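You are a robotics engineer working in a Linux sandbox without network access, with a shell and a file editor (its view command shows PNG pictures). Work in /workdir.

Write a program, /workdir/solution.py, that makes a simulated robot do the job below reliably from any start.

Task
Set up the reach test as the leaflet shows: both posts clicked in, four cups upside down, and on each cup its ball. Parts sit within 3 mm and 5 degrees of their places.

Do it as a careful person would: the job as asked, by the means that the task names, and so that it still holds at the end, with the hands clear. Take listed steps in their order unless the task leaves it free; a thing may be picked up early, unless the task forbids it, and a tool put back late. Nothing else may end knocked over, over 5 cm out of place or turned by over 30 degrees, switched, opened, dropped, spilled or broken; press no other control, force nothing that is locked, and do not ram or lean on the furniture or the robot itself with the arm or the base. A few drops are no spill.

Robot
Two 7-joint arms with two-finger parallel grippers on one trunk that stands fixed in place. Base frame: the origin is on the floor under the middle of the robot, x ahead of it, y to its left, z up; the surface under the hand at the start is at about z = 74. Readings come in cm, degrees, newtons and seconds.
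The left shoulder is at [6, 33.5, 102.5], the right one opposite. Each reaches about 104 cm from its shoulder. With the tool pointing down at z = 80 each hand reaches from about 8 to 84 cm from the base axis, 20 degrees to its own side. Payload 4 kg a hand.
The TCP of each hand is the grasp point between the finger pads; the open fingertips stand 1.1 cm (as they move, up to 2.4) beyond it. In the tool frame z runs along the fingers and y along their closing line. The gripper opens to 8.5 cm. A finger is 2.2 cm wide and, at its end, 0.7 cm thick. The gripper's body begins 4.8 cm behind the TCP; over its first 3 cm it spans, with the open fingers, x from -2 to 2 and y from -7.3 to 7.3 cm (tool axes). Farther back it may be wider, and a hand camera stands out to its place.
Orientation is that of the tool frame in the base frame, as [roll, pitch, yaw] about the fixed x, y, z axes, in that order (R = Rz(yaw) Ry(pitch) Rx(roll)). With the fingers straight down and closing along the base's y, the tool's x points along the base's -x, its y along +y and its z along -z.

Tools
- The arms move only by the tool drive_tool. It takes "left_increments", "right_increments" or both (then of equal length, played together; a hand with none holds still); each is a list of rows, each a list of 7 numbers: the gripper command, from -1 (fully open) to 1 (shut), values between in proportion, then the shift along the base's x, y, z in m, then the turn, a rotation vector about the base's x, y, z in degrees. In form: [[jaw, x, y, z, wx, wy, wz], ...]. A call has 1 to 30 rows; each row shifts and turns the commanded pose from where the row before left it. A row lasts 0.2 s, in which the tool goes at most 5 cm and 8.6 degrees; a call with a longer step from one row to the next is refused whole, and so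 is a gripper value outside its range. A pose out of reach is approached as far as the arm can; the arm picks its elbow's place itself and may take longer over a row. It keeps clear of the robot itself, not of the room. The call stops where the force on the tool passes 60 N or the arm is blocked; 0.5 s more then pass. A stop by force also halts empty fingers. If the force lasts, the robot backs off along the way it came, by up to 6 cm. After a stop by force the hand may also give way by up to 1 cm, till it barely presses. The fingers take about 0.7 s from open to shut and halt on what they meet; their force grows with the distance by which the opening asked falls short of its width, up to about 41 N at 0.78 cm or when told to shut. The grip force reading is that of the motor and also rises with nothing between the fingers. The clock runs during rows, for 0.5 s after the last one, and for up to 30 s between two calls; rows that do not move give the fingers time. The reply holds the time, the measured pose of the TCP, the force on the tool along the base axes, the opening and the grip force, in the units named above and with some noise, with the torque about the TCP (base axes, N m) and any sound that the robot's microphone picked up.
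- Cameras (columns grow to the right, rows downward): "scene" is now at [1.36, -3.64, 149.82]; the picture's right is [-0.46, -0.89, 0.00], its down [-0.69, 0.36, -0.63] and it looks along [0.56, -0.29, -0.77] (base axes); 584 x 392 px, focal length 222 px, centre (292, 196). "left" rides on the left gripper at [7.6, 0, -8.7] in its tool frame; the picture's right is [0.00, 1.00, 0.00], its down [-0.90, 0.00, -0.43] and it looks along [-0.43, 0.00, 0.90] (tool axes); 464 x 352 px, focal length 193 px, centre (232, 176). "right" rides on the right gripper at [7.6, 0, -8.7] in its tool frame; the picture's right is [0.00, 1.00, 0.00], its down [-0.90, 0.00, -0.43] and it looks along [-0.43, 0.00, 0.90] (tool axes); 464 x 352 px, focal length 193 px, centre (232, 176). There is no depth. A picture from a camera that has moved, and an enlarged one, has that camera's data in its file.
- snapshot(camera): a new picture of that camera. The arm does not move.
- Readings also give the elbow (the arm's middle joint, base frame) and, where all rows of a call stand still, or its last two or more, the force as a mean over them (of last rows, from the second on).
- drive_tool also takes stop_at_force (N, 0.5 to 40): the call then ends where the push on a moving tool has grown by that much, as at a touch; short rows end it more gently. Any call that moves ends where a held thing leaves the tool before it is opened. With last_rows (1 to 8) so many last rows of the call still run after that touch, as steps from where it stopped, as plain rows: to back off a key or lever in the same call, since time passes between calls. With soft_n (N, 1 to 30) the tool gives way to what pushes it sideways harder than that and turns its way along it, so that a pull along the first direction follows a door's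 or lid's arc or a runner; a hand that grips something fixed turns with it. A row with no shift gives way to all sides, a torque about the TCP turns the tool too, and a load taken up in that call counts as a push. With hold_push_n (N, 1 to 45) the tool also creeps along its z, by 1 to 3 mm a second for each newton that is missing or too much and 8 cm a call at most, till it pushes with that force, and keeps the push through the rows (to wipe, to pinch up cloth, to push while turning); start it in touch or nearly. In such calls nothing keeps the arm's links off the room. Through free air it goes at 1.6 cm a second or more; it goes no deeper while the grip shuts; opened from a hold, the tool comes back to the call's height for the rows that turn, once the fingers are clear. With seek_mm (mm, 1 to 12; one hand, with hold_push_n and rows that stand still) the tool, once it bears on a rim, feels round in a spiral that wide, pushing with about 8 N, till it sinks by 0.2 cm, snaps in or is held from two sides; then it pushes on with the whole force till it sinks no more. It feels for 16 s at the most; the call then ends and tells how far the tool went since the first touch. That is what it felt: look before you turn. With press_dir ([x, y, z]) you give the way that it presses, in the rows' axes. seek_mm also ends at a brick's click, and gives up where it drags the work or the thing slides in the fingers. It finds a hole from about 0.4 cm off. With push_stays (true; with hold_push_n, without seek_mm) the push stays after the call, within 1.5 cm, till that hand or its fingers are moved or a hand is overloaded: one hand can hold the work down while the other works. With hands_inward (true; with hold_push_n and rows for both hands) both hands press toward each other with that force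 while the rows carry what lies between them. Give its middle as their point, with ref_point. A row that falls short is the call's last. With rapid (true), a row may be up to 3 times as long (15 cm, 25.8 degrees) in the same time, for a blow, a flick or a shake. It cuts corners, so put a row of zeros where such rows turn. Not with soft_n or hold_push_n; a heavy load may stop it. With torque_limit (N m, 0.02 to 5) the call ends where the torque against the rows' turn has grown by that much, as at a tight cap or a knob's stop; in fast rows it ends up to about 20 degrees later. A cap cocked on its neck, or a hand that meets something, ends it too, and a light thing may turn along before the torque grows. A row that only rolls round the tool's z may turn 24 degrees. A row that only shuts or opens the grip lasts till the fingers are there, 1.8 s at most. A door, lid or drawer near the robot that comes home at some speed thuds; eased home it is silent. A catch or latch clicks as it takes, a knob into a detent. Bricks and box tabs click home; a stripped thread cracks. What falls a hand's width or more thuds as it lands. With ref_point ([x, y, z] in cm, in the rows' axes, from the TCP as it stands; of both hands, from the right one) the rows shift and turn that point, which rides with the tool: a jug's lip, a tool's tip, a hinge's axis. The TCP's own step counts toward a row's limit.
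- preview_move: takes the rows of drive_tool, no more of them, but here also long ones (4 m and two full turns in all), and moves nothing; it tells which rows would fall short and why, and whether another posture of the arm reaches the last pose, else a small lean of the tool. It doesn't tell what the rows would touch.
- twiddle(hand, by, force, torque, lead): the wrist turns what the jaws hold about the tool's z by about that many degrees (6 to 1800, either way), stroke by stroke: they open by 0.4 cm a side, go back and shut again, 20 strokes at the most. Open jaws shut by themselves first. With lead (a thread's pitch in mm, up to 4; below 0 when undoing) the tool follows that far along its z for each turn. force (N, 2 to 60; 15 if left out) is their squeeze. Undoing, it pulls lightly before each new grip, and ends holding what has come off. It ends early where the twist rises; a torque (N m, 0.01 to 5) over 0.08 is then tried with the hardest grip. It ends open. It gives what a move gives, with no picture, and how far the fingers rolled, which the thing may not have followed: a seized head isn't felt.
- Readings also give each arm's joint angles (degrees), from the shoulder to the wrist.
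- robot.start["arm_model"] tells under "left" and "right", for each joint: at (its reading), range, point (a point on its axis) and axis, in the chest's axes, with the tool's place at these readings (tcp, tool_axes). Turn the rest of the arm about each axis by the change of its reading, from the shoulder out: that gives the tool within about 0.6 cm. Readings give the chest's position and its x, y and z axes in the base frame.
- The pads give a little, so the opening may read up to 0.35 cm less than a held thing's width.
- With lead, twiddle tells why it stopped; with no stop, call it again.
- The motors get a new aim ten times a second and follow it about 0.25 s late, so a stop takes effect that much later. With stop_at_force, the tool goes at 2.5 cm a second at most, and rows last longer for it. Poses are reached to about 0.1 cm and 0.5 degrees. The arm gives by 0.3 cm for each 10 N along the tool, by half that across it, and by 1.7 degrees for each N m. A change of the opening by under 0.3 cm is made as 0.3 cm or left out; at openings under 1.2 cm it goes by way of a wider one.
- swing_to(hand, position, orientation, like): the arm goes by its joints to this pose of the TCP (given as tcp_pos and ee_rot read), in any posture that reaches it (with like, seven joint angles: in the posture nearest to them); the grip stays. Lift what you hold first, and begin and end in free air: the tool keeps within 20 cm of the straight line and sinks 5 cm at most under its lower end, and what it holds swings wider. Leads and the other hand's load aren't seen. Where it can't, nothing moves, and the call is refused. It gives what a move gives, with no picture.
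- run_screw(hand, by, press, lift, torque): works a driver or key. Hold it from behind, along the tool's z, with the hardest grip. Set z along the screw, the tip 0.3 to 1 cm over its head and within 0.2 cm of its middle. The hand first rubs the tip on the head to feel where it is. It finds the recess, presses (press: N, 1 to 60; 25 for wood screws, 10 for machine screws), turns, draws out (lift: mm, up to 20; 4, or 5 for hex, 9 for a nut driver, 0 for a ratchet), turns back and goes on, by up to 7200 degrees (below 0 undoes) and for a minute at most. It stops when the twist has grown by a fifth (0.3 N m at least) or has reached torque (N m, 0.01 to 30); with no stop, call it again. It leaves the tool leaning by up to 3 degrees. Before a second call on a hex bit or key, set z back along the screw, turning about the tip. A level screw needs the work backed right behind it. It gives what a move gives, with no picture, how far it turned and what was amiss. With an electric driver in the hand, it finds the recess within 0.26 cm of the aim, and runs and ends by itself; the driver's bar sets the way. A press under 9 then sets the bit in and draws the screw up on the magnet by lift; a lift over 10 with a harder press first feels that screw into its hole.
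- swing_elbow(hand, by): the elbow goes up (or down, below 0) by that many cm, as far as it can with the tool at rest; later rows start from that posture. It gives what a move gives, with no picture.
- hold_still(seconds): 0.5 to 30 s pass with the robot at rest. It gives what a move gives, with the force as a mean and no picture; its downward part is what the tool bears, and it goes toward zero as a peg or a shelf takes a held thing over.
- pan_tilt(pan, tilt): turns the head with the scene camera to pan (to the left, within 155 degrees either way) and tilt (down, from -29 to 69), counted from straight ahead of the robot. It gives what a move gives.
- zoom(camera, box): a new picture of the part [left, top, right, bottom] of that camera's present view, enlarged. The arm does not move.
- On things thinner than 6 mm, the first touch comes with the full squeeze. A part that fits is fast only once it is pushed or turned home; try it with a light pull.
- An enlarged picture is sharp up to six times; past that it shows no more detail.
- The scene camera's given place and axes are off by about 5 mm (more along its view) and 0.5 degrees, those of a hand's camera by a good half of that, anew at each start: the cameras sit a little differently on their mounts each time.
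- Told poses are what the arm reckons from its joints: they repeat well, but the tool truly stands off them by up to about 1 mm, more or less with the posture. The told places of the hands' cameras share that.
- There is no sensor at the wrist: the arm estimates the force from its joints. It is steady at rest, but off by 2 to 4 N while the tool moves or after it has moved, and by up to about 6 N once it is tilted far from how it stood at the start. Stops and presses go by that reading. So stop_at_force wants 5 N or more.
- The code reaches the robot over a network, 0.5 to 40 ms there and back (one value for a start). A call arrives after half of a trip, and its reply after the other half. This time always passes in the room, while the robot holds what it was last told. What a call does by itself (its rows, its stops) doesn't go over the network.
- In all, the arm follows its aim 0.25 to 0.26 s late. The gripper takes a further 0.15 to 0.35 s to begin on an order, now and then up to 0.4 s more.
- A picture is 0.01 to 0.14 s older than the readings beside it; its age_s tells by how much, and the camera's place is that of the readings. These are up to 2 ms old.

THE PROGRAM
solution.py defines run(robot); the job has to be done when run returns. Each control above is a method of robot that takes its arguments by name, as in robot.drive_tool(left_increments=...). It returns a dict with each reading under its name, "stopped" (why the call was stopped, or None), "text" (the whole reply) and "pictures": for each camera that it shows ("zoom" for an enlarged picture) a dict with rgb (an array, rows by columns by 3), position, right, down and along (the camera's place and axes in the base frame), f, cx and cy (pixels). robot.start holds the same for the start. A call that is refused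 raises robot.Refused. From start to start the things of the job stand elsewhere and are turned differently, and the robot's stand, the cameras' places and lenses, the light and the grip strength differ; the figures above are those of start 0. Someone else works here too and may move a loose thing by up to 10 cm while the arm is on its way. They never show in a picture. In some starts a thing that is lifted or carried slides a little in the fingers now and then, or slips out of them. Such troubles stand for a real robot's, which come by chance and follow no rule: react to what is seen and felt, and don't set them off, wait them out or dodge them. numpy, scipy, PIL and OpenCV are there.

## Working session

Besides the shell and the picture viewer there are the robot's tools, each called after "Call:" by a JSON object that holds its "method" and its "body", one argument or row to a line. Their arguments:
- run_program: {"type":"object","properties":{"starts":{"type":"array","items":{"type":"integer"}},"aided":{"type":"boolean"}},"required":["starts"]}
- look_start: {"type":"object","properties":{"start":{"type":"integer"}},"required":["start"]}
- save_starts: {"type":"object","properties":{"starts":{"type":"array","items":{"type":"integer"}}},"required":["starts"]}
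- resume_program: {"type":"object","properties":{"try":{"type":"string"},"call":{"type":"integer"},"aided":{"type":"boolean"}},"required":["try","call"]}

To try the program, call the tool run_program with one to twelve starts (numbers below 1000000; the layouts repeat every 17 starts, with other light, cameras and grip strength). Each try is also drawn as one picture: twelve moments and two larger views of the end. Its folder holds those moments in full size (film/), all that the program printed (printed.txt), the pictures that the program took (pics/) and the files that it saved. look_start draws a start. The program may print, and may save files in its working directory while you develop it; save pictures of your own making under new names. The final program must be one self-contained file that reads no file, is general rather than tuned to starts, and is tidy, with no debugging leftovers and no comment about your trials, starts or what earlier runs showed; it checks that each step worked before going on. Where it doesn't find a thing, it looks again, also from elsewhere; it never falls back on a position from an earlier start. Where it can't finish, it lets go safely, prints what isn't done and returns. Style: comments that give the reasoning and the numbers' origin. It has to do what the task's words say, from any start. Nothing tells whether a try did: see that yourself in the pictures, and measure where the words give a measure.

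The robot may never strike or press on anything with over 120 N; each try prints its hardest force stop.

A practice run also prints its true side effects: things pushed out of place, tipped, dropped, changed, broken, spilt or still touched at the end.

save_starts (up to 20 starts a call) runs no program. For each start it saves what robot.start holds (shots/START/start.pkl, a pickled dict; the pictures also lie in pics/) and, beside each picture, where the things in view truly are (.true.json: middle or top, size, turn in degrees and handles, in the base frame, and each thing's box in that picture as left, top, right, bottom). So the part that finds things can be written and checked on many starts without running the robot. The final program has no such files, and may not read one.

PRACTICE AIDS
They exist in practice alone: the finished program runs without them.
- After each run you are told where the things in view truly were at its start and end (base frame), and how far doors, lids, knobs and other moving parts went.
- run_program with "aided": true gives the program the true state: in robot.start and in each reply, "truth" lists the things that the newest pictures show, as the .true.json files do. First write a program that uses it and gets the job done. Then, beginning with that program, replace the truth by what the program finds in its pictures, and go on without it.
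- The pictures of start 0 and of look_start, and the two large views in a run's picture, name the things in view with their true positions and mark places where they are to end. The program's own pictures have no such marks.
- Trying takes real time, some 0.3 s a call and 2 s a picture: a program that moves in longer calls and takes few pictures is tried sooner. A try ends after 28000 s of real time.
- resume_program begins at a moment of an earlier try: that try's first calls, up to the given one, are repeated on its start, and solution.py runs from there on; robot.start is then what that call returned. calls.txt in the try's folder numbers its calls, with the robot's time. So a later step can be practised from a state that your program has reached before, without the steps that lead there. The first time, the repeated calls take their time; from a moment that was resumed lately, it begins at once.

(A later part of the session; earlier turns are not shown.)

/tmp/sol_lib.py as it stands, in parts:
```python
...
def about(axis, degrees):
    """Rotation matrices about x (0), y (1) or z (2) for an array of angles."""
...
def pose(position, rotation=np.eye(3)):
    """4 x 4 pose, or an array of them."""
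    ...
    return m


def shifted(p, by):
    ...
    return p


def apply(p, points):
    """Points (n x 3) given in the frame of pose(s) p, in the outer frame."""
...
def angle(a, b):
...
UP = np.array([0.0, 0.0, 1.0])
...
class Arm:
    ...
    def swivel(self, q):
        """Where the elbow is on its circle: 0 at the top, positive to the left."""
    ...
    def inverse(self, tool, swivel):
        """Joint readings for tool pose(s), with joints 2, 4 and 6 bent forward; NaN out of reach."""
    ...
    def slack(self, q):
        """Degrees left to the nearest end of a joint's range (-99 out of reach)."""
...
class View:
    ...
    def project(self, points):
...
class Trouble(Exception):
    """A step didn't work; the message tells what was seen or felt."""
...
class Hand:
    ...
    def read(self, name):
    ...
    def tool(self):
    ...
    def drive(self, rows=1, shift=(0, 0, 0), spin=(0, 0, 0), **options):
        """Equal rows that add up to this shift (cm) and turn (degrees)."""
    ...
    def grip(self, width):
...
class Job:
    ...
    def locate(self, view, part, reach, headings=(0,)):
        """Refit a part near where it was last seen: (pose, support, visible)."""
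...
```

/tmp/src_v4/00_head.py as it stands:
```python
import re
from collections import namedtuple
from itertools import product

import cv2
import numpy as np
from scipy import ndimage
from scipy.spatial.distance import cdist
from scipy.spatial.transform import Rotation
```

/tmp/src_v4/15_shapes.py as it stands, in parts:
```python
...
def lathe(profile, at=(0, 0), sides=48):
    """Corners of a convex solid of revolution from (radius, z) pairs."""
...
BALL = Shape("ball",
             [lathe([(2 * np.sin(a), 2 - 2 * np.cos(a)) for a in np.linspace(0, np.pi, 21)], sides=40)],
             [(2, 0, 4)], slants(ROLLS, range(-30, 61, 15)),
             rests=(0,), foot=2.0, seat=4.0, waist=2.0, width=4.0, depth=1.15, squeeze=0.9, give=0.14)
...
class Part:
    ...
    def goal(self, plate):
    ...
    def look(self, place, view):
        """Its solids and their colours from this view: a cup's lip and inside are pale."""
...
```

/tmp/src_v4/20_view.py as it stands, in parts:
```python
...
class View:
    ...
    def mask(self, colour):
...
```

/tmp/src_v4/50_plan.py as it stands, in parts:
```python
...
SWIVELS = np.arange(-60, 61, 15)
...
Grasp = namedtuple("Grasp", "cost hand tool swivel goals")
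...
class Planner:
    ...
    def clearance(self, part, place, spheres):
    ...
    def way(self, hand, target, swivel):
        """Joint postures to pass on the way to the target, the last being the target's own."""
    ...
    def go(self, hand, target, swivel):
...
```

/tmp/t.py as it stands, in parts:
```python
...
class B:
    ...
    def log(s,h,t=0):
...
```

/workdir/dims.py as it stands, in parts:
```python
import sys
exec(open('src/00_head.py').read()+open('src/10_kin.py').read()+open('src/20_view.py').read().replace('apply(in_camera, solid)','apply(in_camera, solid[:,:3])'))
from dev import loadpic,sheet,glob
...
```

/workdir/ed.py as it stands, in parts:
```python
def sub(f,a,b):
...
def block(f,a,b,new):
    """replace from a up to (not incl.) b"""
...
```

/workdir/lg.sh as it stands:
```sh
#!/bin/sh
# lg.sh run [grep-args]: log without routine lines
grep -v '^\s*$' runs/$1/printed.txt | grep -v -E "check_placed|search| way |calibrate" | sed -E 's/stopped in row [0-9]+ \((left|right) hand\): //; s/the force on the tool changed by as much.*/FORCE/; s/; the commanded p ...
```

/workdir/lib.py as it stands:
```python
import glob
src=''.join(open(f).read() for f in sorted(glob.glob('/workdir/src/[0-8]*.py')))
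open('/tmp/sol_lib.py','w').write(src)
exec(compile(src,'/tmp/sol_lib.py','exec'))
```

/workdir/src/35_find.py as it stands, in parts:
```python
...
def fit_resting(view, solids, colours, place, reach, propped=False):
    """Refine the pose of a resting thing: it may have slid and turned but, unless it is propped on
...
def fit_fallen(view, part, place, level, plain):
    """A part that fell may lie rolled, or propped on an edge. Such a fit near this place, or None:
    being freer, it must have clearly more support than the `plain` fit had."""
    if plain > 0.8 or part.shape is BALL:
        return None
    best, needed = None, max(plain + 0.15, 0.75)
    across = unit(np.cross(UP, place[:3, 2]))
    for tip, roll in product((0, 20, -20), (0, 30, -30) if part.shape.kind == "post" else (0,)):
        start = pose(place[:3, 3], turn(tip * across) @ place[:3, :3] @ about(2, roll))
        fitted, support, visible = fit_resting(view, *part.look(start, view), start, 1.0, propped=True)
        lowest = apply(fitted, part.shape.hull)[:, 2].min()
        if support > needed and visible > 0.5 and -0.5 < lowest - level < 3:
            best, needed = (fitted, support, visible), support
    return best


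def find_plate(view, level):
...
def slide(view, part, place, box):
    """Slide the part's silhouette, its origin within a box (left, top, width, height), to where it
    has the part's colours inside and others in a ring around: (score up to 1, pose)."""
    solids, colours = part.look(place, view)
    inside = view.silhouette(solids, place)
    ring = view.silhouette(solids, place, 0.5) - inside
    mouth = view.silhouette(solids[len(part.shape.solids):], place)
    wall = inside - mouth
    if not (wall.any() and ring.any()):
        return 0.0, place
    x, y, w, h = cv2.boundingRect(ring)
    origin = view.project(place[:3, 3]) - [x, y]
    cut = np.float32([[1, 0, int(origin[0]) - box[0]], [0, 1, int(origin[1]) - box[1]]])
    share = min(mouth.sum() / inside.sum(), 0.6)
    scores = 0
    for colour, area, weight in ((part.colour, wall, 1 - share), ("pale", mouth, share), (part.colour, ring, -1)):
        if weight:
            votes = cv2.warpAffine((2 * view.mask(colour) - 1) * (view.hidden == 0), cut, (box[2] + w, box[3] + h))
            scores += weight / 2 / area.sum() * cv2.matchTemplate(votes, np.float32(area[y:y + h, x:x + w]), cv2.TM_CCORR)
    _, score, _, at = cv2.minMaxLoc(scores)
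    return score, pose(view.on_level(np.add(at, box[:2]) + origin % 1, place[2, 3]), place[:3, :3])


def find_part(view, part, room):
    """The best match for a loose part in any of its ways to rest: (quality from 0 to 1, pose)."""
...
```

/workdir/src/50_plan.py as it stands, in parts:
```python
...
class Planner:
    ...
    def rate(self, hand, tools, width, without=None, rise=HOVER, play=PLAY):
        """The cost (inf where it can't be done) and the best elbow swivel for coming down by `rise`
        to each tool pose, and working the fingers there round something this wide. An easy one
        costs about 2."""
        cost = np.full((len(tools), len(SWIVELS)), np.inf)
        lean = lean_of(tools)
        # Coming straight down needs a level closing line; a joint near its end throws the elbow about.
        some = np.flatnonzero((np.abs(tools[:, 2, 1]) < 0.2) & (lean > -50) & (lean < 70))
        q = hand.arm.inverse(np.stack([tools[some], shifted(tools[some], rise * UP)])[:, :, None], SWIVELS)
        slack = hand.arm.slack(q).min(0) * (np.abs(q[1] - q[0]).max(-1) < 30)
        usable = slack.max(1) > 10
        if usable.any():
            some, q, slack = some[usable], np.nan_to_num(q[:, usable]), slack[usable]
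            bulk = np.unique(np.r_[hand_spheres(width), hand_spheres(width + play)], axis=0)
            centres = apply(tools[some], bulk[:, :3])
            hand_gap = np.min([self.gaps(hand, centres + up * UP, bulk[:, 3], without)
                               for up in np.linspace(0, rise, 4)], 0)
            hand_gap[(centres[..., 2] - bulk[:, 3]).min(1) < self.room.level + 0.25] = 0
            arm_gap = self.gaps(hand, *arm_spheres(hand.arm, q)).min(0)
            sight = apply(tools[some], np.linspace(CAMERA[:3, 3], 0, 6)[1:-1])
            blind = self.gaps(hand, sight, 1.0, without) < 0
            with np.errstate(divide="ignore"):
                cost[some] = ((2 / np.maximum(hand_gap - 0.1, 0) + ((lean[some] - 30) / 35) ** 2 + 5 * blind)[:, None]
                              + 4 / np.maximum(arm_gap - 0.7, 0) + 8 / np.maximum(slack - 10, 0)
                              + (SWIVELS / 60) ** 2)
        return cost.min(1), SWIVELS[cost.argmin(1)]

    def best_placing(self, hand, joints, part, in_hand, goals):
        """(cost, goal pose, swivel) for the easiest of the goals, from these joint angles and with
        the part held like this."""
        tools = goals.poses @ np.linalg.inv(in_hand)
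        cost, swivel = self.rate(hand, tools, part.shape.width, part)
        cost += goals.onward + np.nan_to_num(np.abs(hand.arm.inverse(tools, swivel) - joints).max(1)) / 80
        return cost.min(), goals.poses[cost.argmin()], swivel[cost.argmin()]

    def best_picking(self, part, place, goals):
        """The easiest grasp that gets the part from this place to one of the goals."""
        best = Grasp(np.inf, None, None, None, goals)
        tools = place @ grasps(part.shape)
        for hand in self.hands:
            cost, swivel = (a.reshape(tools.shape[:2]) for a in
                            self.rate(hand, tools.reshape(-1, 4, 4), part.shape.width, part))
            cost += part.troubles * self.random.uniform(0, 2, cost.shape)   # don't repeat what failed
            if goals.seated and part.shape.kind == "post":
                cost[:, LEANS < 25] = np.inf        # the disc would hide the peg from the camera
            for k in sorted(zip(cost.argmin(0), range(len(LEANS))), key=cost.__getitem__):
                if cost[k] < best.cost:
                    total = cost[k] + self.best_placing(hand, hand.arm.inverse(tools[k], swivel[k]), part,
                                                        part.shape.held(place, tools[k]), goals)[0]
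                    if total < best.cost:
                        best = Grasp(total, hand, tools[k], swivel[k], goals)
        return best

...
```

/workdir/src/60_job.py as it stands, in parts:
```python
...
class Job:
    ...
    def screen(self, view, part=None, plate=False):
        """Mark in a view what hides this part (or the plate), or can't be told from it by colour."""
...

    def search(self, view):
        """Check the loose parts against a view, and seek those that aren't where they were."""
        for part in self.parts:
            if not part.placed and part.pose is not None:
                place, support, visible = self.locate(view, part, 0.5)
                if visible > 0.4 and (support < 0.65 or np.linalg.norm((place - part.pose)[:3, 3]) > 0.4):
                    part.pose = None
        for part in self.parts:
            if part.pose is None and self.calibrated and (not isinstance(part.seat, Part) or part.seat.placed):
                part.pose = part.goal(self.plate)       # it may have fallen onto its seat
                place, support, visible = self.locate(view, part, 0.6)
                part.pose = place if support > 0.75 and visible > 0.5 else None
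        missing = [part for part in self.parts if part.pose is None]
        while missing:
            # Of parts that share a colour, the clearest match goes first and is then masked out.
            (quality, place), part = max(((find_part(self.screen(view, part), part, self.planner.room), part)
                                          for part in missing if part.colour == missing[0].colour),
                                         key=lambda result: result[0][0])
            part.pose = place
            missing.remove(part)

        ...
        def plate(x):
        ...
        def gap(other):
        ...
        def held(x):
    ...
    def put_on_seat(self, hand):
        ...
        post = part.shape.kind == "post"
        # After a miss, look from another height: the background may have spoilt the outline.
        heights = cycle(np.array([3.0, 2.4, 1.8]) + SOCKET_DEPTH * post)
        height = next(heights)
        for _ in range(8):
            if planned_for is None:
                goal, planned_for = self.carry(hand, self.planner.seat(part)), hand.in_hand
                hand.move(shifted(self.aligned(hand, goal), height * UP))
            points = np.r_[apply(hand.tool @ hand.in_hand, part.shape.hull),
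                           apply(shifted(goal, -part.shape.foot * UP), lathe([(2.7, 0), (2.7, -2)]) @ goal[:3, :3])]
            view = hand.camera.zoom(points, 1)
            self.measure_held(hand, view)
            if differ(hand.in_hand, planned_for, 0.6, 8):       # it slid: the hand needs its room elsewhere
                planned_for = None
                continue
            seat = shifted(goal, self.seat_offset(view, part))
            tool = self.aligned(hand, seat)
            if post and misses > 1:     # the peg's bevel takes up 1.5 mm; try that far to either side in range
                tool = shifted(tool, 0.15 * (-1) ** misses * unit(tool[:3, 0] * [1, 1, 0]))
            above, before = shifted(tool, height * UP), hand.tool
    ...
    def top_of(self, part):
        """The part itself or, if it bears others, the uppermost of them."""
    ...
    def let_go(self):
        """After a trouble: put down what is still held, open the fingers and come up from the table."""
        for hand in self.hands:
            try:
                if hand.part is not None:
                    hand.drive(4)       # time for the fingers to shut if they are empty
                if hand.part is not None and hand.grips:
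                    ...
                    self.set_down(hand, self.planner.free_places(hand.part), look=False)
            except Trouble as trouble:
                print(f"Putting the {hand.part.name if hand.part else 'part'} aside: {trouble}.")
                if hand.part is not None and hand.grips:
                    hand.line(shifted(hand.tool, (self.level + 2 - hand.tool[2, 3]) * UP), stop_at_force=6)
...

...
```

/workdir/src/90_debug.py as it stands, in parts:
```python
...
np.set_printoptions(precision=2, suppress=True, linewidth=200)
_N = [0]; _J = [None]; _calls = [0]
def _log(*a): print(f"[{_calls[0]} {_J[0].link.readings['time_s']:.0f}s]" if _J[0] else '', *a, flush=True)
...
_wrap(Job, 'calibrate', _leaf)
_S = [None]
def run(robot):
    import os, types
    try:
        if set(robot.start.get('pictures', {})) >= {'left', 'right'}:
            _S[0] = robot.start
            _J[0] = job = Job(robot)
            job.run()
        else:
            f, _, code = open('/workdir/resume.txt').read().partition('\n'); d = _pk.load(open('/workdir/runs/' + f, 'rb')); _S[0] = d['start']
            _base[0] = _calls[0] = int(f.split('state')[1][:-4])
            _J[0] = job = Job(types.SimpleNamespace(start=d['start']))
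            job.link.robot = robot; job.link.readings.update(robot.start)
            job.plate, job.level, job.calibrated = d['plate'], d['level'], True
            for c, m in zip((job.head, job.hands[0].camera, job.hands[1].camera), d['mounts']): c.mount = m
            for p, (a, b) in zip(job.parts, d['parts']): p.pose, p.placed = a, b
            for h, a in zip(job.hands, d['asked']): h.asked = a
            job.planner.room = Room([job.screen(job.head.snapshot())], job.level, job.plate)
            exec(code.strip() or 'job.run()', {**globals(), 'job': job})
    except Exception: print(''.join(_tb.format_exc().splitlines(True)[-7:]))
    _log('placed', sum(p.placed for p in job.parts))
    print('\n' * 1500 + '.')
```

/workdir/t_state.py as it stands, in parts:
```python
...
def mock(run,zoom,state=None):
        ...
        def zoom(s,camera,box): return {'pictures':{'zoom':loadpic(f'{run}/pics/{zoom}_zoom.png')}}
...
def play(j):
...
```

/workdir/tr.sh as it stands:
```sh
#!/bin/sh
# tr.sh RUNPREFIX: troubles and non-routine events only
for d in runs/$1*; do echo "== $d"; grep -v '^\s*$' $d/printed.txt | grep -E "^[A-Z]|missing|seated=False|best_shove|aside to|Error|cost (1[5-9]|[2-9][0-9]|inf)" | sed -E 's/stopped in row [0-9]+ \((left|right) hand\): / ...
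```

View /workdir/v/a.png

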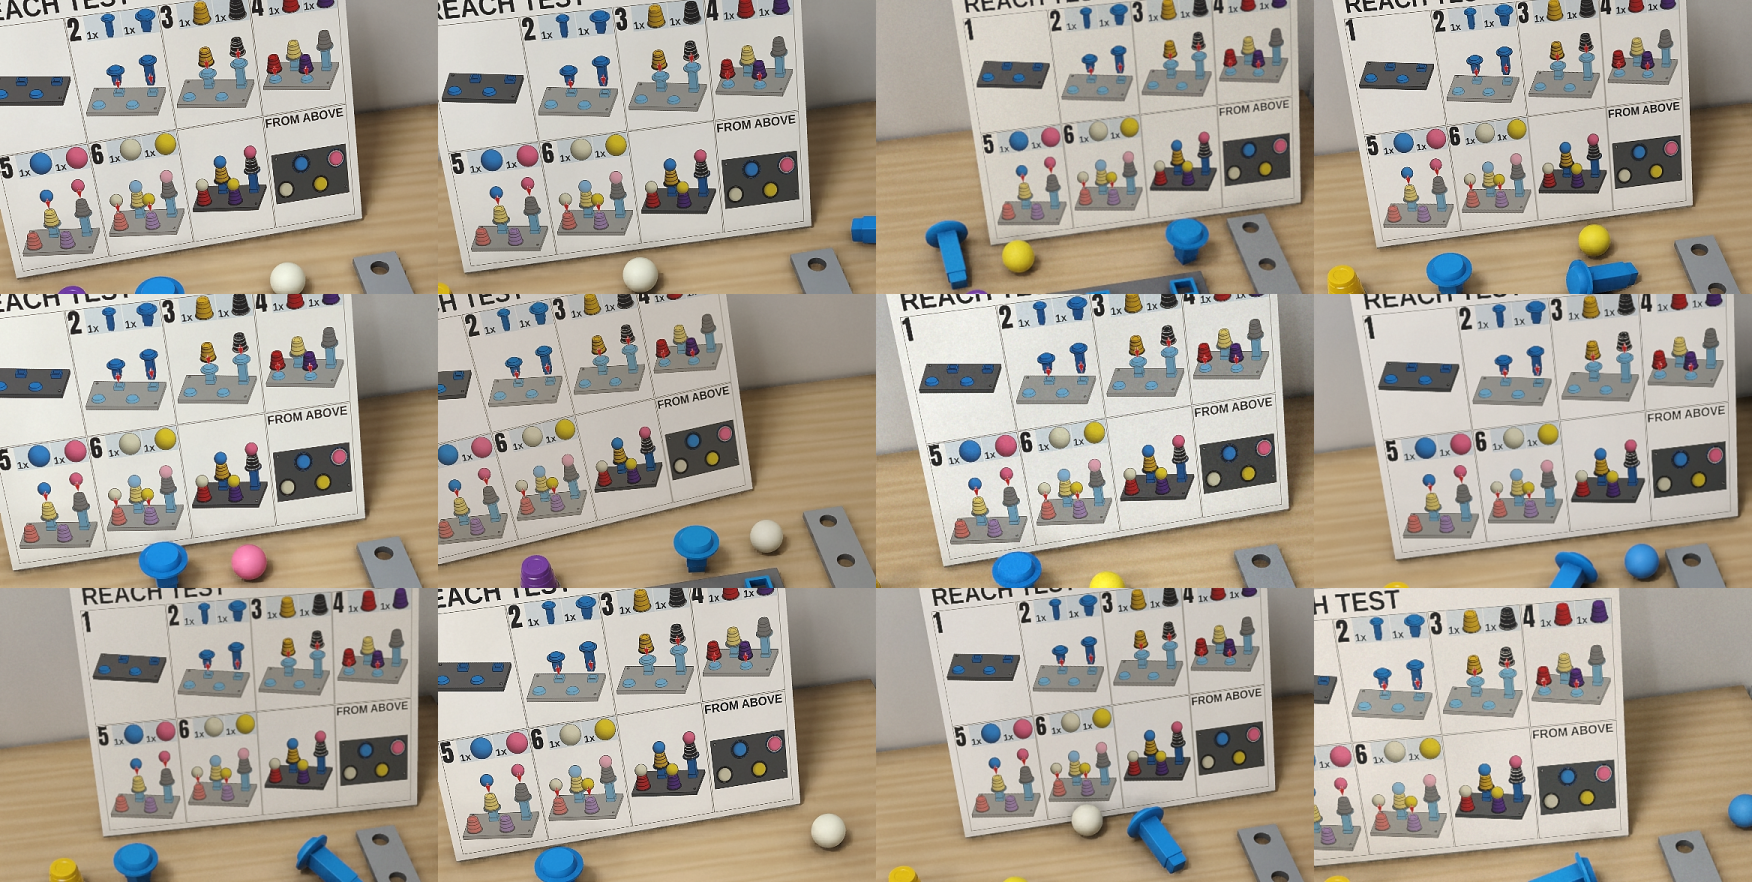

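```bash
cd /workdir && python - <<'E'
from ed import *
s=open('src/90_debug.py').read()
s=s.replace("    print('\\n' * 1500 + '.')\n","")
s=s.replace("_N = [0];","import builtins as _b\ndef print(*a, **k):\n    with open('log.txt', 'a') as f: _b.print(*a, file=f)\n_N = [0];")
open('src/90_debug.py','w').write(s)
for f in ('tr.sh','lg.sh'):
    t=open(f).read()
    t=t.replace("#!/bin/sh\n","#!/bin/sh\nfor f in runs/$1*/log.txt; do [ -f $f ] && cp $f ${f%log.txt}printed.txt; done\n"); open(f,'w').write(t)
E
awk 'length>112{print FILENAME":"FNR": "length": "$0}' src/[0-8]*.py; python - <<'E'
import ast,re,glob,collections
src=''.join(open(f).read() for f in sorted(glob.glob('/workdir/src/[0-8]*.py')))
t=ast.parse(src)
names=set()
for n in ast.walk(t):
    if isinstance(n,(ast.FunctionDef,ast.ClassDef)): names.add(n.name)
    if isinstance(n,ast.Name) and isinstance(n.ctx,ast.Store): names.add(n.id)
    if isinstance(n,ast.Attribute) and isinstance(n.ctx,ast.Store): names.add(n.attr)
    if isinstance(n,ast.alias): names.add(n.asname or n.name)
loads=collections.Counter([n.id for n in ast.walk(t) if isinstance(n,ast.Name) and isinstance(n.ctx,ast.Load)]+[n.attr for n in ast.walk(t) if isinstance(n,ast.Attribute) and isinstance(n.ctx,ast.Load)])
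print('unused:',[n for n in names if not loads[n]])
for f in ast.walk(t):
    if isinstance(f,ast.FunctionDef):
        st={n.id for n in ast.walk(f) if isinstance(n,ast.Name) and isinstance(n.ctx,ast.Store)}|{a.arg for a in f.args.args}
        ld={n.id for n in ast.walk(f) if isinstance(n,ast.Name) and isinstance(n.ctx,ast.Load)}
        u=st-ld-{'_','self'}
        if u: print(f.name,u)
E
```

```text
src/15_shapes.py:30: 114:     def __init__(self, kind, solids, bulk, twins, rests, foot, seat, waist, width, depth, squeeze=None, give=0.0):
src/20_view.py:146: 120:         moves = np.array([m for m in product(side, side, side[np.abs(side) <= reach / 4]) if np.hypot(*m[:2]) <= reach])
src/35_find.py:70: 114:     for colour, area, weight in ((part.colour, wall, 1 - share), ("pale", mouth, share), (part.colour, ring, -1)):
src/35_find.py:72: 115:             votes = cv2.warpAffine((2 * view.mask(colour) - 1) * (view.hidden == 0), cut, (box[2] + w, box[3] + h))
src/35_find.py:73: 122:             scores += weight / 2 / area.sum() * cv2.matchTemplate(votes, np.float32(area[y:y + h, x:x + w]), cv2.TM_CCORR)
src/35_find.py:100: 118:     fits += [(score, fit_fallen(view, part, place, room.level, plain)) for score, place in matches[:3] if score > 0.2]
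src/50_plan.py:78: 118:                 cost[some] = ((2 / np.maximum(hand_gap - 0.1, 0) + ((lean[some] - 30) / 35) ** 2 + 5 * blind)[:, None]
src/50_plan.py:123: 120:             places = np.array([place for place in places if self.clearance(part, place, spheres) > 2]).reshape(-1, 4, 4)
src/50_plan.py:172: 119:                     total = cost.min() + 3 * max(7 - space, 0) + length / 4 + part.troubles * self.random.uniform(0, 2)
src/50_plan.py:174: 116:                         best = (Grasp(total, hand, tools[cost.argmin()], swivel[cost.argmin()], None), length * way)
src/50_plan.py:192: 115:             return [[q] for q in (arm.inverse(shifted(tool, h * UP), turned) for h in heights) if arm.slack(q) > 0]
src/60_job.py:40: 123:         return max((fit_resting(view, *part.look(part.pose, view), part.pose @ pose(np.zeros(3), about(2, heading)), reach)
src/60_job.py:178: 116:                                  lambda y, view: np.linalg.inv(view.told @ nudge(y)) @ plate(x), error, 1.0, offset)
src/60_job.py:253: 117:         for other in sorted(near, key=lambda other: (other.placed, other.shoves > 1, other is not part, gap(other))):
src/60_job.py:280: 115:             return np.linalg.inv(seen_in.pose) @ shifted(tool, x[7:] * (seen_in is not view)) @ flattened @ held(x)
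src/60_job.py:302: 117:                                   lambda x, view: np.linalg.inv(view.pose) @ shifted(place, x), [0.1, 0.1, 0.1], 0.3)
src/60_job.py:354: 116:                            apply(shifted(goal, -part.shape.foot * UP), lathe([(2.7, 0), (2.7, -2)]) @ goal[:3, :3])]
unused: ['_', 'quality', '__init__']
slide {'colours'}
search {'quality'}
```

```bash
cd /workdir && python - <<'E'
from ed import *
open('src/00_head.py','w').write('''"""Set up the reach test: two posts clicked into the plate, four cups upside down, a ball on each.

The program knows the kit's shapes, but not where anything is. It first fits the plate's place and
the cameras' mounts to views of the plate. Then it repeats, in the leaflet's order:

1. With both arms aside, find all parts from the head, and check those that are already placed.
2. Choose the hand, grasp and elbow posture with the most room, both for picking and for placing.
   A part that can't go straight to its seat is first pushed free, or put down in a better way.
3. Look again from above the part and with the fingers round it, then grip it.
4. Over the seat, measure the part in the hand and the seat in one picture, lower it gently and
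   look again. Only then is a post pressed home and tried with a light pull, or the rest let go.

Whatever goes wrong (a part has moved, slid or fallen) leads back to step 1.
Units are cm, degrees and newtons; poses are 4 x 4 matrices in the base frame.
"""
import re
from collections import namedtuple
from itertools import cycle, product

import cv2
import numpy as np
from scipy import ndimage
from scipy.spatial.distance import cdist
from scipy.spatial.transform import Rotation
''')
sub('15_shapes.py','''width, depth, squeeze=None, give=0.0):''','''width, depth,
                 squeeze=None, give=0.0):''')
sub('20_view.py','''        moves = np.array([m for m in product(side, side, side[np.abs(side) <= reach / 4]) if np.hypot(*m[:2]) <= reach])
''','''        moves = np.array(list(product(side, side, side[np.abs(side) <= reach / 4])))
        moves = moves[np.hypot(moves[:, 0], moves[:, 1]) <= reach]
''')
sub('35_find.py','    solids, colours = part.look(place, view)\n    inside','    solids = part.look(place, view)[0]\n    inside')
block('35_find.py','    for colour, area, weight in (','    _, score, _, at','''    for colour, area, weight in ((part.colour, wall, 1 - share), ("pale", mouth, share),
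                                 (part.colour, ring, -1)):
        if weight:
            votes = (2 * view.mask(colour) - 1) * (view.hidden == 0)
            votes = cv2.warpAffine(votes, cut, (box[2] + w, box[3] + h))
            template = np.float32(area[y:y + h, x:x + w]) / np.float32(area.sum())
            scores += weight / 2 * cv2.matchTemplate(votes, template, cv2.TM_CCORR)
''')
sub('35_find.py','''room.level, plain)) for score, place in matches[:3] if score > 0.2]''','''room.level, plain))
             for score, place in matches[:3] if score > 0.2]''')
block('50_plan.py','                cost[some] = ((2','        return cost.min(1)','''                of_hand = 2 / np.maximum(hand_gap - 0.1, 0) + ((lean[some] - 30) / 35) ** 2 + 5 * blind
                of_arm = 4 / np.maximum(arm_gap - 0.7, 0) + 8 / np.maximum(slack - 10, 0)
            cost[some] = of_hand[:, None] + of_arm + (SWIVELS / 60) ** 2
''')
sub('50_plan.py','''            places = np.array([place for place in places if self.clearance(part, place, spheres) > 2]).reshape(-1, 4, 4)
            poses.append((places[:, None] @ (shape.twins if shape is BALL else rolls)).reshape(-1, 4, 4))
''','''            places = np.reshape([p for p in places if self.clearance(part, p, spheres) > 2], (-1, 1, 4, 4))
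            poses.append((places @ (shape.twins if shape is BALL else rolls)).reshape(-1, 4, 4))
''')
block('50_plan.py','                    total = cost.min() + 3 * max','        return best\n\n    def way','''                    k = cost.argmin()
                    total = cost[k] + 3 * max(7 - space, 0) + length / 4 + self.doubt(part)
                    if length > 2 and total < best[0].cost:
                        best = (Grasp(total, hand, tools[k], swivel[k], None), length * way)
''')
sub('50_plan.py','''            cost += part.troubles * self.random.uniform(0, 2, cost.shape)   # don't repeat what failed
''','''            cost += self.doubt(part, cost.shape)
''')
sub('50_plan.py','''    def best_placing(''','''    def doubt(self, part, shape=()):
        """Random extra costs for a part that gave trouble, so that what failed isn't just repeated."""
        return part.troubles * self.random.uniform(0, 2, shape)

    def best_placing(''')
sub('50_plan.py','''            return [[q] for q in (arm.inverse(shifted(tool, h * UP), turned) for h in heights) if arm.slack(q) > 0]
''','''            postures = [arm.inverse(shifted(tool, height * UP), turned) for height in heights]
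            return [[q] for q in postures if arm.slack(q) > 0]
''')
block('60_job.py','        return max((fit_resting(view, *part.look(part.pose','    def search','''        starts = part.pose @ pose(np.zeros(3), about(2, headings))
        return max((fit_resting(view, *part.look(start, view), start, reach) for start in starts),
                   key=lambda result: result[1])

''')
sub('60_job.py','''            (quality, place), part = max(((find_part(self.screen(view, part), part, self.planner.room), part)
                                          for part in missing if part.colour == missing[0].colour),
                                         key=lambda result: result[0][0])
            part.pose = place
''','''            found = {part: find_part(self.screen(view, part), part, self.planner.room)
                     for part in missing if part.colour == missing[0].colour}
            part = max(found, key=lambda part: found[part][0])
            part.pose = found[part][1]
''')
sub('60_job.py','''@ plate(x), error, 1.0, offset)''','''@ plate(x),
                                 error, 1.0, offset)''')
sub('60_job.py','''        for other in sorted(near, key=lambda other: (other.placed, other.shoves > 1, other is not part, gap(other))):
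            other = self.top_of(other)
''','''        near.sort(key=lambda other: (other.placed, other.shoves > 1, other is not part, gap(other)))
        for other in map(self.top_of, near):
''')
sub('60_job.py','''            return np.linalg.inv(seen_in.pose) @ shifted(tool, x[7:] * (seen_in is not view)) @ flattened @ held(x)
''','''            true_tool = tool if seen_in is view else shifted(tool, x[7:])
            return np.linalg.inv(seen_in.pose) @ true_tool @ flattened @ held(x)
''')
sub('60_job.py','''shifted(place, x), [0.1, 0.1, 0.1], 0.3)''','''shifted(place, x),
                                  [0.1, 0.1, 0.1], 0.3)      # both errors are about 1 mm''')
sub('60_job.py','''            points = np.r_[apply(hand.tool @ hand.in_hand, part.shape.hull),
                           apply(shifted(goal, -part.shape.foot * UP), lathe([(2.7, 0), (2.7, -2)]) @ goal[:3, :3])]
            view = hand.camera.zoom(points, 1)
''','''            around_seat = goal[:3, 3] - part.shape.foot * UP + lathe([(2.7, 0), (2.7, -2)])
            view = hand.camera.zoom(np.r_[apply(hand.tool @ hand.in_hand, part.shape.hull), around_seat], 1)
''')
sub('60_job.py','''            except Trouble as trouble:
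                if part is not None:
''','''            except (Trouble, ValueError, cv2.error) as trouble:     # the others: a picture of no use
                if part is not None:
''')
s=open('src/90_debug.py').read()
s=s.replace("_S = [None]\n","""_S = [None]
import os as _os
_inj = open('/workdir/inject.txt').read().split() if _os.path.exists('/workdir/inject.txt') else None
_rng = [None]; _dropped = []
_swing = Hand.swing
def _iswing(self, target, joints):
    _swing(self, target, joints)
    if _inj and self.part is not None:
        _rng[0] = _rng[0] or np.random.default_rng(int(abs(_S[0]['left_tcp_pos'][0] * 100 + _S[0]['right_tcp_pos'][1] * 1e4)) + int(_inj[2]))
        if self.part.shape.kind in _inj[3:] and self.part not in _dropped and len(_dropped) < int(_inj[1]) and _rng[0].random() < float(_inj[0]):
            _dropped.append(self.part); asked = self.asked
            _log('Inject drop', self.part.name, self.tool[:3, 3]); self.grip(7.5); self.drive(3); self.grip(asked)
            raise Trouble('injected')
Hand.swing = _iswing
_lg = Job.let_go
def _letgo(self):
    import sys
    e = sys.exc_info()[1]
    if not isinstance(e, Trouble): print('Error', ''.join(_tb.format_exc().splitlines(True)[-7:]))
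    _lg(self)
Job.let_go = _letgo
""")
open('src/90_debug.py','w').write(s)
E
sed -i 's/grep -E "^\[A-Z\]|/grep -E "^[A-Z]|Inject|/' tr.sh; ./mk.sh; python - <<'E'
from t_state import *
j=mock('runs/048_start224','088',50); print([None if p.pose is None else p.pose[:3,3] for p in j.parts]); play(j)
E
echo "0.15 3 0 post cup ball" > inject.txt
```

```text
1798 solution.py
[array([ 37.9, -13.6,  76.7]), array([ 51.8, -12.7,  78.2]), array([74.5,  9.5, 77.2]), array([51.6,  8.4, 77.2]), array([53. , -0.4, 77.2]), array([67. ,  4.9, 77.2]), array([ 42.2, -43.3,  76. ]), array([ 71.5, -45.7,  76. ]), array([ 81.9, -14.1,  76. ]), array([70.8, -3.4, 76. ])]
   tall post | t77 c7 l l-17
   short post | t0 c4 r l30
   yellow cup | t0 c5 l l30
   black cup | t0 c4 r l15
   red cup | t0 c4 r l15
   purple cup | t0 c5 r l15
   blue ball | t0 c6 r l30
   pink ball | t0 c20 r l0
   white ball | t0 c47 r l-45
   yellow ball | t0 c7 r l15
```

```bash
cd /workdir && python - <<'E'
from t_state import *
j=mock('runs/048_start224','088',50); p=j.parts[0]; v=j.overviews[0]
print(j.locate(v,p,.5)[1:], v.project(p.pose[:3,3]), v.size)
p.pose=None; q,pl=find_part(j.screen(v,p),p,j.planner.room); print(q,pl[:3,3],angle(pl[:3,2],UP))
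E
```

```text
(0.0, np.float64(0.0)) [-2239.1  -746.9] [464 352]Traceback (most recent call last):
  File "<stdin>", line 4, in <module>
TypeError: 'NoneType' object is not subscriptable
```

Call:
{"method": "run_program", "body": {
  "starts": [226,227,228,229,230,231]
}}

```text
start 226: the program ran to its end; ended at 624 s after 409 calls; force stops 0; side effects: none; picture: runs/052_start226/film.png
truly, at the start (base frame, cm): target cup middle [52.0, 6.1, 76.2], turned 83.0 degrees; target ball middle [70.4, -16.1, 76.0], turned 55.0 degrees; target cup middle [63.7, 15.7, 76.2], turned 58.0 degrees; target ball middle [45.2, -15.4, 76.0], turned -105.0 degrees; target cup middle [63.3, 7.8, 76.2], turned 92.0 degrees; target ball middle [71.7, -38.8, 76.0], turned 48.0 degrees; target cup middle [42.3, 6.4, 76.2], turned 78.0 degrees; target ball middle [68.9, -22.8, 76.0], turned 10.0 degrees; short post middle [67.5, -2.1, 76.6], turned -107.0 degrees; tall post middle [44.2, -6.7, 75.9], turned -160.0 degrees; gripper finger middle [49.1, 29.0, 75.8], turned -90.0 degrees; gripper finger middle [53.9, 29.0, 75.8], turned -90.0 degrees; finger stand middle [51.5, 29.5, 74.7], turned -90.0 degrees; joint pin middle [48.9, 38.5, 74.8], turned -90.0 degrees; joint pin middle [48.9, 43.5, 74.8], turned -90.0 degrees; gripper palm middle [68.5, 27.7, 76.3], turned -90.0 degrees
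truly, at the end (base frame, cm): target cup middle [52.8, -3.1, 77.4], turned 103.0 degrees; target ball middle [52.8, -3.3, 81.6], turned 70.0 degrees; target cup middle [59.4, -8.2, 81.8], turned 41.0 degrees; target ball middle [59.5, -8.5, 86.0], turned -87.0 degrees; target cup middle [52.7, -13.5, 77.4], turned -115.0 degrees; target ball middle [52.9, -13.6, 81.6], turned 98.0 degrees; target cup middle [59.4, -18.7, 85.2], turned 23.0 degrees; target ball middle [59.5, -18.9, 89.4], turned 28.0 degrees; short post middle [59.4, -8.4, 77.8], turned 179.0 degrees; tall post middle [59.4, -18.8, 79.5], turned 90.0 degrees; gripper finger middle [53.9, 29.0, 75.8], turned -90.0 degrees; gripper finger middle [49.1, 29.0, 75.8], turned -90.0 degrees; joint pin middle [48.9, 38.5, 74.8], turned -90.0 degrees; finger stand middle [51.5, 29.5, 74.7], turned -90.0 degrees; ball holder middle [59.0, -30.5, 74.5], turned -90.0 degrees; joint pin middle [48.9, 43.5, 74.8], turned -90.0 degrees

start 227: the program ran to its end; ended at 738 s after 314 calls; force stops 0; side effects: none; picture: runs/052_start227/film.png
truly, at the start (base frame, cm): target cup middle [48.9, 6.3, 76.2], turned 89.0 degrees; target ball middle [46.0, -42.0, 76.0], turned -109.0 degrees; target cup middle [57.4, 13.0, 76.2], turned 103.0 degrees; target ball middle [66.0, -25.2, 76.0], turned 42.0 degrees; target cup middle [69.6, -4.1, 76.2], turned 88.0 degrees; target ball middle [59.7, -39.4, 76.0], turned 72.0 degrees; target cup middle [45.2, 16.6, 76.2], turned 74.0 degrees; target ball middle [43.0, -12.9, 76.0], turned 18.0 degrees; short post middle [70.5, -17.0, 76.6], turned 56.0 degrees; tall post middle [70.0, 8.1, 75.9], turned 135.0 degrees; gripper finger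 middle [49.1, 28.9, 75.8], turned -90.0 degrees; gripper finger middle [53.9, 28.9, 75.8], turned -90.0 degrees; finger stand middle [51.5, 29.5, 74.7], turned -90.0 degrees; gripper palm middle [68.5, 27.6, 76.3], turned -90.0 degrees; joint pin middle [49.0, 38.5, 74.8], turned -90.0 degrees; joint pin middle [49.0, 43.5, 74.8], turned -90.0 degrees
truly, at the end (base frame, cm): target cup middle [48.9, 6.3, 76.2], turned 89.0 degrees; target ball middle [46.0, -42.0, 76.0], turned -109.0 degrees; target cup middle [31.6, -8.2, 76.2], turned 58.0 degrees; target ball middle [66.0, -25.2, 76.0], turned 42.0 degrees; target cup middle [69.6, -4.1, 76.2], turned 88.0 degrees; target ball middle [59.7, -39.4, 76.0], turned 72.0 degrees; target cup middle [66.1, -11.0, 76.0], turned -1.0 degrees; target ball middle [32.2, -20.1, 76.0], turned -26.0 degrees; short post middle [59.4, -8.4, 77.8], turned -180.0 degrees; tall post middle [59.4, -18.8, 79.5], turned 90.0 degrees; gripper finger middle [53.9, 28.9, 75.8], turned -90.0 degrees; gripper finger middle [49.1, 28.9, 75.8], turned -90.0 degrees; joint pin middle [49.0, 38.5, 74.8], turned -90.0 degrees; finger stand middle [51.5, 29.5, 74.7], turned -90.0 degrees; ball holder middle [59.0, -30.5, 74.5], turned -90.0 degrees; joint pin middle [49.0, 43.5, 74.8], turned -90.0 degrees

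start 228: the program ran to its end; ended at 644 s after 395 calls; force stops 0; side effects: none; picture: runs/052_start228/film.png
truly, at the start (base frame, cm): target cup middle [40.2, 3.6, 76.2], turned 91.0 degrees; target ball middle [53.8, -24.1, 76.0], turned -7.0 degrees; target cup middle [68.1, 10.7, 76.2], turned 95.0 degrees; target ball middle [37.5, -30.4, 76.0], turned 56.0 degrees; target cup middle [59.4, 10.7, 76.2], turned 77.0 degrees; target ball middle [52.5, -38.8, 76.0], turned -86.0 degrees; target cup middle [46.0, 11.6, 76.2], turned 112.0 degrees; target ball middle [69.3, -41.0, 76.0], turned -128.0 degrees; short post middle [64.8, -6.1, 76.6], turned -34.0 degrees; tall post middle [69.8, -20.4, 75.9], turned 77.0 degrees; gripper finger middle [49.1, 28.9, 75.8], turned -90.0 degrees; gripper finger middle [53.9, 28.9, 75.8], turned -90.0 degrees; finger stand middle [51.5, 29.5, 74.7], turned -90.0 degrees; joint pin middle [49.0, 38.5, 74.8], turned -90.0 degrees; ball holder middle [59.0, -30.5, 74.5], turned -90.0 degrees; joint pin middle [49.0, 43.5, 74.8], turned -90.0 degrees
truly, at the end (base frame, cm): target cup middle [52.7, -3.2, 77.4], turned 116.0 degrees; target ball middle [52.8, -3.1, 81.6], turned 54.0 degrees; target cup middle [59.4, -8.5, 81.8], turned 74.0 degrees; target ball middle [59.4, -8.5, 86.0], turned 81.0 degrees; target cup middle [52.8, -13.5, 77.4], turned 33.0 degrees; target ball middle [52.8, -13.6, 81.6], turned -77.0 degrees; target cup middle [59.3, -18.7, 85.2], turned 169.0 degrees; target ball middle [59.4, -18.7, 89.4], turned -111.0 degrees; short post middle [59.4, -8.4, 77.8], turned 0.0 degrees; tall post middle [59.4, -18.8, 79.5], turned 90.0 degrees; gripper finger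 middle [53.9, 28.9, 75.8], turned -90.0 degrees; gripper finger middle [49.1, 28.9, 75.8], turned -90.0 degrees; joint pin middle [49.0, 38.5, 74.8], turned -90.0 degrees; finger stand middle [51.5, 29.5, 74.7], turned -90.0 degrees; ball holder middle [59.0, -30.5, 74.5], turned -90.0 degrees; joint pin middle [49.0, 43.5, 74.8], turned -90.0 degrees

start 229: the program ran to its end; ended at 517 s after 313 calls; force stops 0; side effects: none; picture: runs/052_start229/film.png
truly, at the start (base frame, cm): target cup middle [47.1, -5.6, 76.2], turned 64.0 degrees; target ball middle [74.9, 1.0, 76.0], turned -83.0 degrees; target cup middle [74.4, 9.5, 76.2], turned 124.0 degrees; target ball middle [69.3, -28.7, 76.0], turned -178.0 degrees; target cup middle [55.5, -0.2, 76.2], turned 85.0 degrees; target ball middle [47.1, -16.1, 76.0], turned 90.0 degrees; target cup middle [57.8, 12.0, 76.2], turned 124.0 degrees; target ball middle [38.5, -22.3, 76.0], turned -171.0 degrees; short post middle [69.3, -11.6, 76.6], turned -169.0 degrees; tall post middle [68.4, -46.0, 75.9], turned -48.0 degrees; gripper finger middle [54.1, 24.0, 75.8], turned -90.0 degrees; gripper finger middle [58.9, 24.0, 75.8], turned -90.0 degrees; finger stand middle [56.5, 24.5, 74.7], turned -90.0 degrees; joint pin middle [53.9, 33.5, 74.8], turned -90.0 degrees; joint pin middle [53.9, 38.5, 74.8], turned -90.0 degrees; gripper palm middle [73.5, 22.7, 76.3], turned -90.0 degrees
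truly, at the end (base frame, cm): target cup middle [57.8, -8.3, 77.4], turned 89.0 degrees; target ball middle [57.8, -8.3, 81.6], turned -99.0 degrees; target cup middle [64.4, -13.5, 81.8], turned 102.0 degrees; target ball middle [64.4, -13.4, 86.0], turned -168.0 degrees; target cup middle [57.9, -18.7, 77.4], turned 104.0 degrees; target ball middle [57.9, -18.6, 81.6], turned 139.0 degrees; target cup middle [64.4, -23.7, 85.2], turned 114.0 degrees; target ball middle [64.3, -23.8, 89.4], turned -138.0 degrees; short post middle [64.4, -13.4, 77.8], turned -180.0 degrees; tall post middle [64.4, -23.8, 79.5], turned 180.0 degrees; gripper finger middle [54.1, 24.0, 75.8], turned -90.0 degrees; joint pin middle [53.9, 33.5, 74.8], turned -90.0 degrees; joint pin middle [53.9, 38.5, 74.8], turned -90.0 degrees; gripper finger middle [58.9, 24.0, 75.8], turned -90.0 degrees; small servo middle [53.0, 43.5, 75.2], turned -90.0 degrees; finger stand middle [56.5, 24.5, 74.7], turned -90.0 degrees

start 230: the program ran to its end; ended at 568 s after 346 calls; force stops 0; side effects: none; picture: runs/052_start230/film.png
truly, at the start (base frame, cm): target cup middle [41.0, -1.5, 76.2], turned 75.0 degrees; target ball middle [52.3, -23.8, 76.0], turned -57.0 degrees; target cup middle [61.3, 13.2, 76.2], turned 83.0 degrees; target ball middle [57.8, -37.3, 76.0], turned 107.0 degrees; target cup middle [60.0, 5.8, 76.2], turned 93.0 degrees; target ball middle [29.8, -13.6, 76.0], turned -59.0 degrees; target cup middle [44.1, 10.0, 76.2], turned 123.0 degrees; target ball middle [50.2, -40.7, 76.0], turned 171.0 degrees; short post middle [64.5, -2.5, 76.6], turned 142.0 degrees; tall post middle [67.8, -20.9, 75.9], turned 40.0 degrees;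 gripper finger middle [53.9, 28.9, 75.8], turned -90.0 degrees; gripper finger middle [49.1, 28.9, 75.8], turned -90.0 degrees; finger stand middle [51.5, 29.5, 74.7], turned -90.0 degrees; joint pin middle [49.0, 38.5, 74.8], turned -90.0 degrees; joint pin middle [49.0, 43.5, 74.8], turned -90.0 degrees; gripper palm middle [68.5, 27.6, 76.3], turned -90.0 degrees
truly, at the end (base frame, cm): target cup middle [52.9, -3.0, 77.4], turned 69.0 degrees; target ball middle [52.8, -3.2, 81.6], turned -61.0 degrees; target cup middle [59.3, -8.4, 81.8], turned 80.0 degrees; target ball middle [59.4, -8.3, 86.0], turned 114.0 degrees; target cup middle [52.9, -13.7, 77.4], turned 50.0 degrees; target ball middle [52.8, -13.6, 81.6], turned -106.0 degrees; target cup middle [59.4, -18.7, 85.2], turned 104.0 degrees; target ball middle [59.4, -18.8, 89.4], turned 177.0 degrees; short post middle [59.4, -8.4, 77.8], turned 89.0 degrees; tall post middle [59.4, -18.8, 79.5], turned 90.0 degrees; gripper finger middle [53.9, 28.9, 75.8], turned -90.0 degrees; gripper finger middle [49.1, 28.9, 75.8], turned -90.0 degrees; joint pin middle [49.0, 38.5, 74.8], turned -90.0 degrees; finger stand middle [51.5, 29.5, 74.7], turned -90.0 degrees; ball holder middle [59.0, -30.5, 74.5], turned -90.0 degrees; joint pin middle [49.0, 43.5, 74.8], turned -90.0 degrees

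start 231: the program ran to its end; ended at 503 s after 317 calls; force stops 0; side effects: none; picture: runs/052_start231/film.png
truly, at the start (base frame, cm): target cup middle [43.6, 5.7, 76.2], turned 111.0 degrees; target ball middle [68.9, -19.3, 76.0], turned -99.0 degrees; target cup middle [62.2, 13.8, 76.2], turned 78.0 degrees; target ball middle [68.9, -42.1, 76.0], turned -115.0 degrees; target cup middle [69.2, 4.7, 76.2], turned 116.0 degrees; target ball middle [53.5, -23.8, 76.0], turned 173.0 degrees; target cup middle [53.6, 4.4, 76.2], turned 89.0 degrees; target ball middle [43.0, -8.4, 76.0], turned -118.0 degrees; short post middle [67.5, -4.7, 76.6], turned 47.0 degrees; tall post middle [35.6, -16.4, 75.9], turned 89.0 degrees; gripper finger middle [49.1, 29.0, 75.8], turned -90.0 degrees; gripper finger middle [53.9, 29.0, 75.8], turned -90.0 degrees; finger stand middle [51.5, 29.5, 74.7], turned -90.0 degrees; gripper palm middle [68.5, 27.7, 76.3], turned -90.0 degrees; ball holder middle [59.0, -30.5, 74.5], turned -90.0 degrees; joint pin middle [48.9, 38.5, 74.8], turned -90.0 degrees
truly, at the end (base frame, cm): target cup middle [52.8, -3.2, 77.4], turned 134.0 degrees; target ball middle [53.0, -3.2, 81.6], turned -101.0 degrees; target cup middle [59.5, -8.4, 81.8], turned 74.0 degrees; target ball middle [59.4, -8.4, 86.0], turned -80.0 degrees; target cup middle [53.0, -13.6, 77.4], turned 95.0 degrees; target ball middle [52.9, -13.7, 81.6], turned 173.0 degrees; target cup middle [59.5, -18.8, 85.2], turned 65.0 degrees; target ball middle [59.5, -18.7, 89.4], turned -131.0 degrees; short post middle [59.4, -8.4, 77.8], turned 91.0 degrees; tall post middle [59.4, -18.8, 79.5], turned 90.0 degrees; gripper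 finger middle [53.9, 29.0, 75.8], turned -90.0 degrees; gripper finger middle [49.1, 29.0, 75.8], turned -90.0 degrees; joint pin middle [48.9, 38.5, 74.8], turned -90.0 degrees; finger stand middle [51.5, 29.5, 74.7], turned -90.0 degrees; ball holder middle [59.0, -30.5, 74.5], turned -90.0 degrees; joint pin middle [48.9, 43.5, 74.8], turned -90.0 degrees
```

```bash
cd /workdir && ./tr.sh 052 30 | grep -v -E "aside to|injected" | sed -E 's/ (left|right) \[.*//'
```

```text
== runs/052_start226
[29 56s] choose tall post at [47.24 -5.64 76.65] tilt 77 seated=False cost 13.3
Tall post: the left arm's swing was stopped: stopped (left hand): the held thing left the tool
[140 240s] Inject drop black cup [ 59.93 -19.12 93.27]
[150 261s] survey missing ['pink ball'] (1.1)
[156 268s] survey missing ['pink ball'] (1.1)
[185 310s] survey missing ['pink ball'] (1.1)
[195 326s] Inject drop purple cup [ 52.43 -13.3 97.51]
[202 335s] survey missing ['pink ball'] (1.2)
[230 388s] survey missing ['pink ball'] (1.1)
[267 437s] survey missing ['pink ball'] (1.1)
[328 510s] Inject drop white ball [ 70.34 -15.54 88.04]
The reach test is set up.
== runs/052_start227
[28 51s] choose tall post at [72.09 5.86 76.68] tilt 77 seated=False cost 10.8
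[92 174s] Inject drop short post [58.87 -8.18 97.82]
[99 184s] choose short post at [ 68.69 -16.2 74.97] tilt 180 seated=False cost 19.7
[193 355s] Inject drop black cup [ 59.38 -19.05 93.36]
[203 376s] choose black cup at [ 59.14 -11.28 77.03] tilt 102 seated=True cost inf (5.9)
[203 376s] best_shove cost inf (1.2)
[203 376s] choose yellow cup at [59.22 -8.5 82.82] tilt 0 seated=False cost 8.0
[225 448s] survey missing ['black cup'] (2.3)
[227 448s] choose black cup at [ 54.32 -30.81 75.84] tilt 102 seated=False cost inf (5.9)
[227 448s] best_shove cost 20.4
[238 483s] choose black cup at [ 57.77 -11.44 77.02] tilt 102 seated=False cost inf (5.9)
[238 483s] best_shove cost 41.6
[253 530s] choose black cup at [ 57.85 -11.5 77.02] tilt 102 seated=False cost inf (6.0)
[253 530s] best_shove cost inf (1.2)
Yellow cup: there is no room to grasp it or to push it free.
[255 530s] choose black cup at [ 57.82 -11.64 77.02] tilt 102 seated=False cost inf (5.7)
[255 530s] best_shove cost inf (1.2)
Yellow cup: there is no room to grasp it or to push it free.
[257 530s] choose black cup at [ 57.6 -11.16 77.02] tilt 102 seated=False cost inf (6.1)
[257 530s] best_shove cost inf (1.2)
Yellow cup: there is no room to grasp it or to push it free.
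[259 530s] survey missing ['black cup'] (2.0)
[260 530s] choose black cup at [49.79 -8.81 75.34] tilt 180 seated=False cost inf (6.3)
[260 530s] choose pink ball at [ 42.86 -12.87 76.02] tilt 0 seated=False cost 5.8
[260 530s] choose pink ball at [ 42.86 -12.87 76.02] tilt 0 seated=False cost 5.8
== runs/052_start228
[64 106s] Inject drop short post [59.19 -8.02 86.22]
Short post: the right arm's swing was stopped: stopped (right hand): the held thing left the tool
[92 158s] choose short post at [62.25 3.81 75.14] tilt 180 seated=False cost 18.4
[190 330s] Inject drop black cup [ 59.25 -18.05 93.57]
The pink ball isn't seen in its place.
The reach test is set up.
== runs/052_start229
[278 462s] Inject drop yellow ball [ 57.89 -18.63 93.87]
The reach test is set up.
== runs/052_start230
[28 52s] choose tall post at [ 65.35 -22.92 76.79] tilt 77 seated=True cost inf (1.2)
[28 52s] best_shove cost 6.4
[146 258s] Inject drop red cup [53.06 -2.6 85.57]
[156 278s] choose red cup at [64.83 12.46 75.93] tilt 102 seated=False cost 18.0
[285 481s] Inject drop white ball [ 52.82 -3.11 100.87]
The reach test is set up.
== runs/052_start231
Tall post: no clear way.
The reach test is set up.
```

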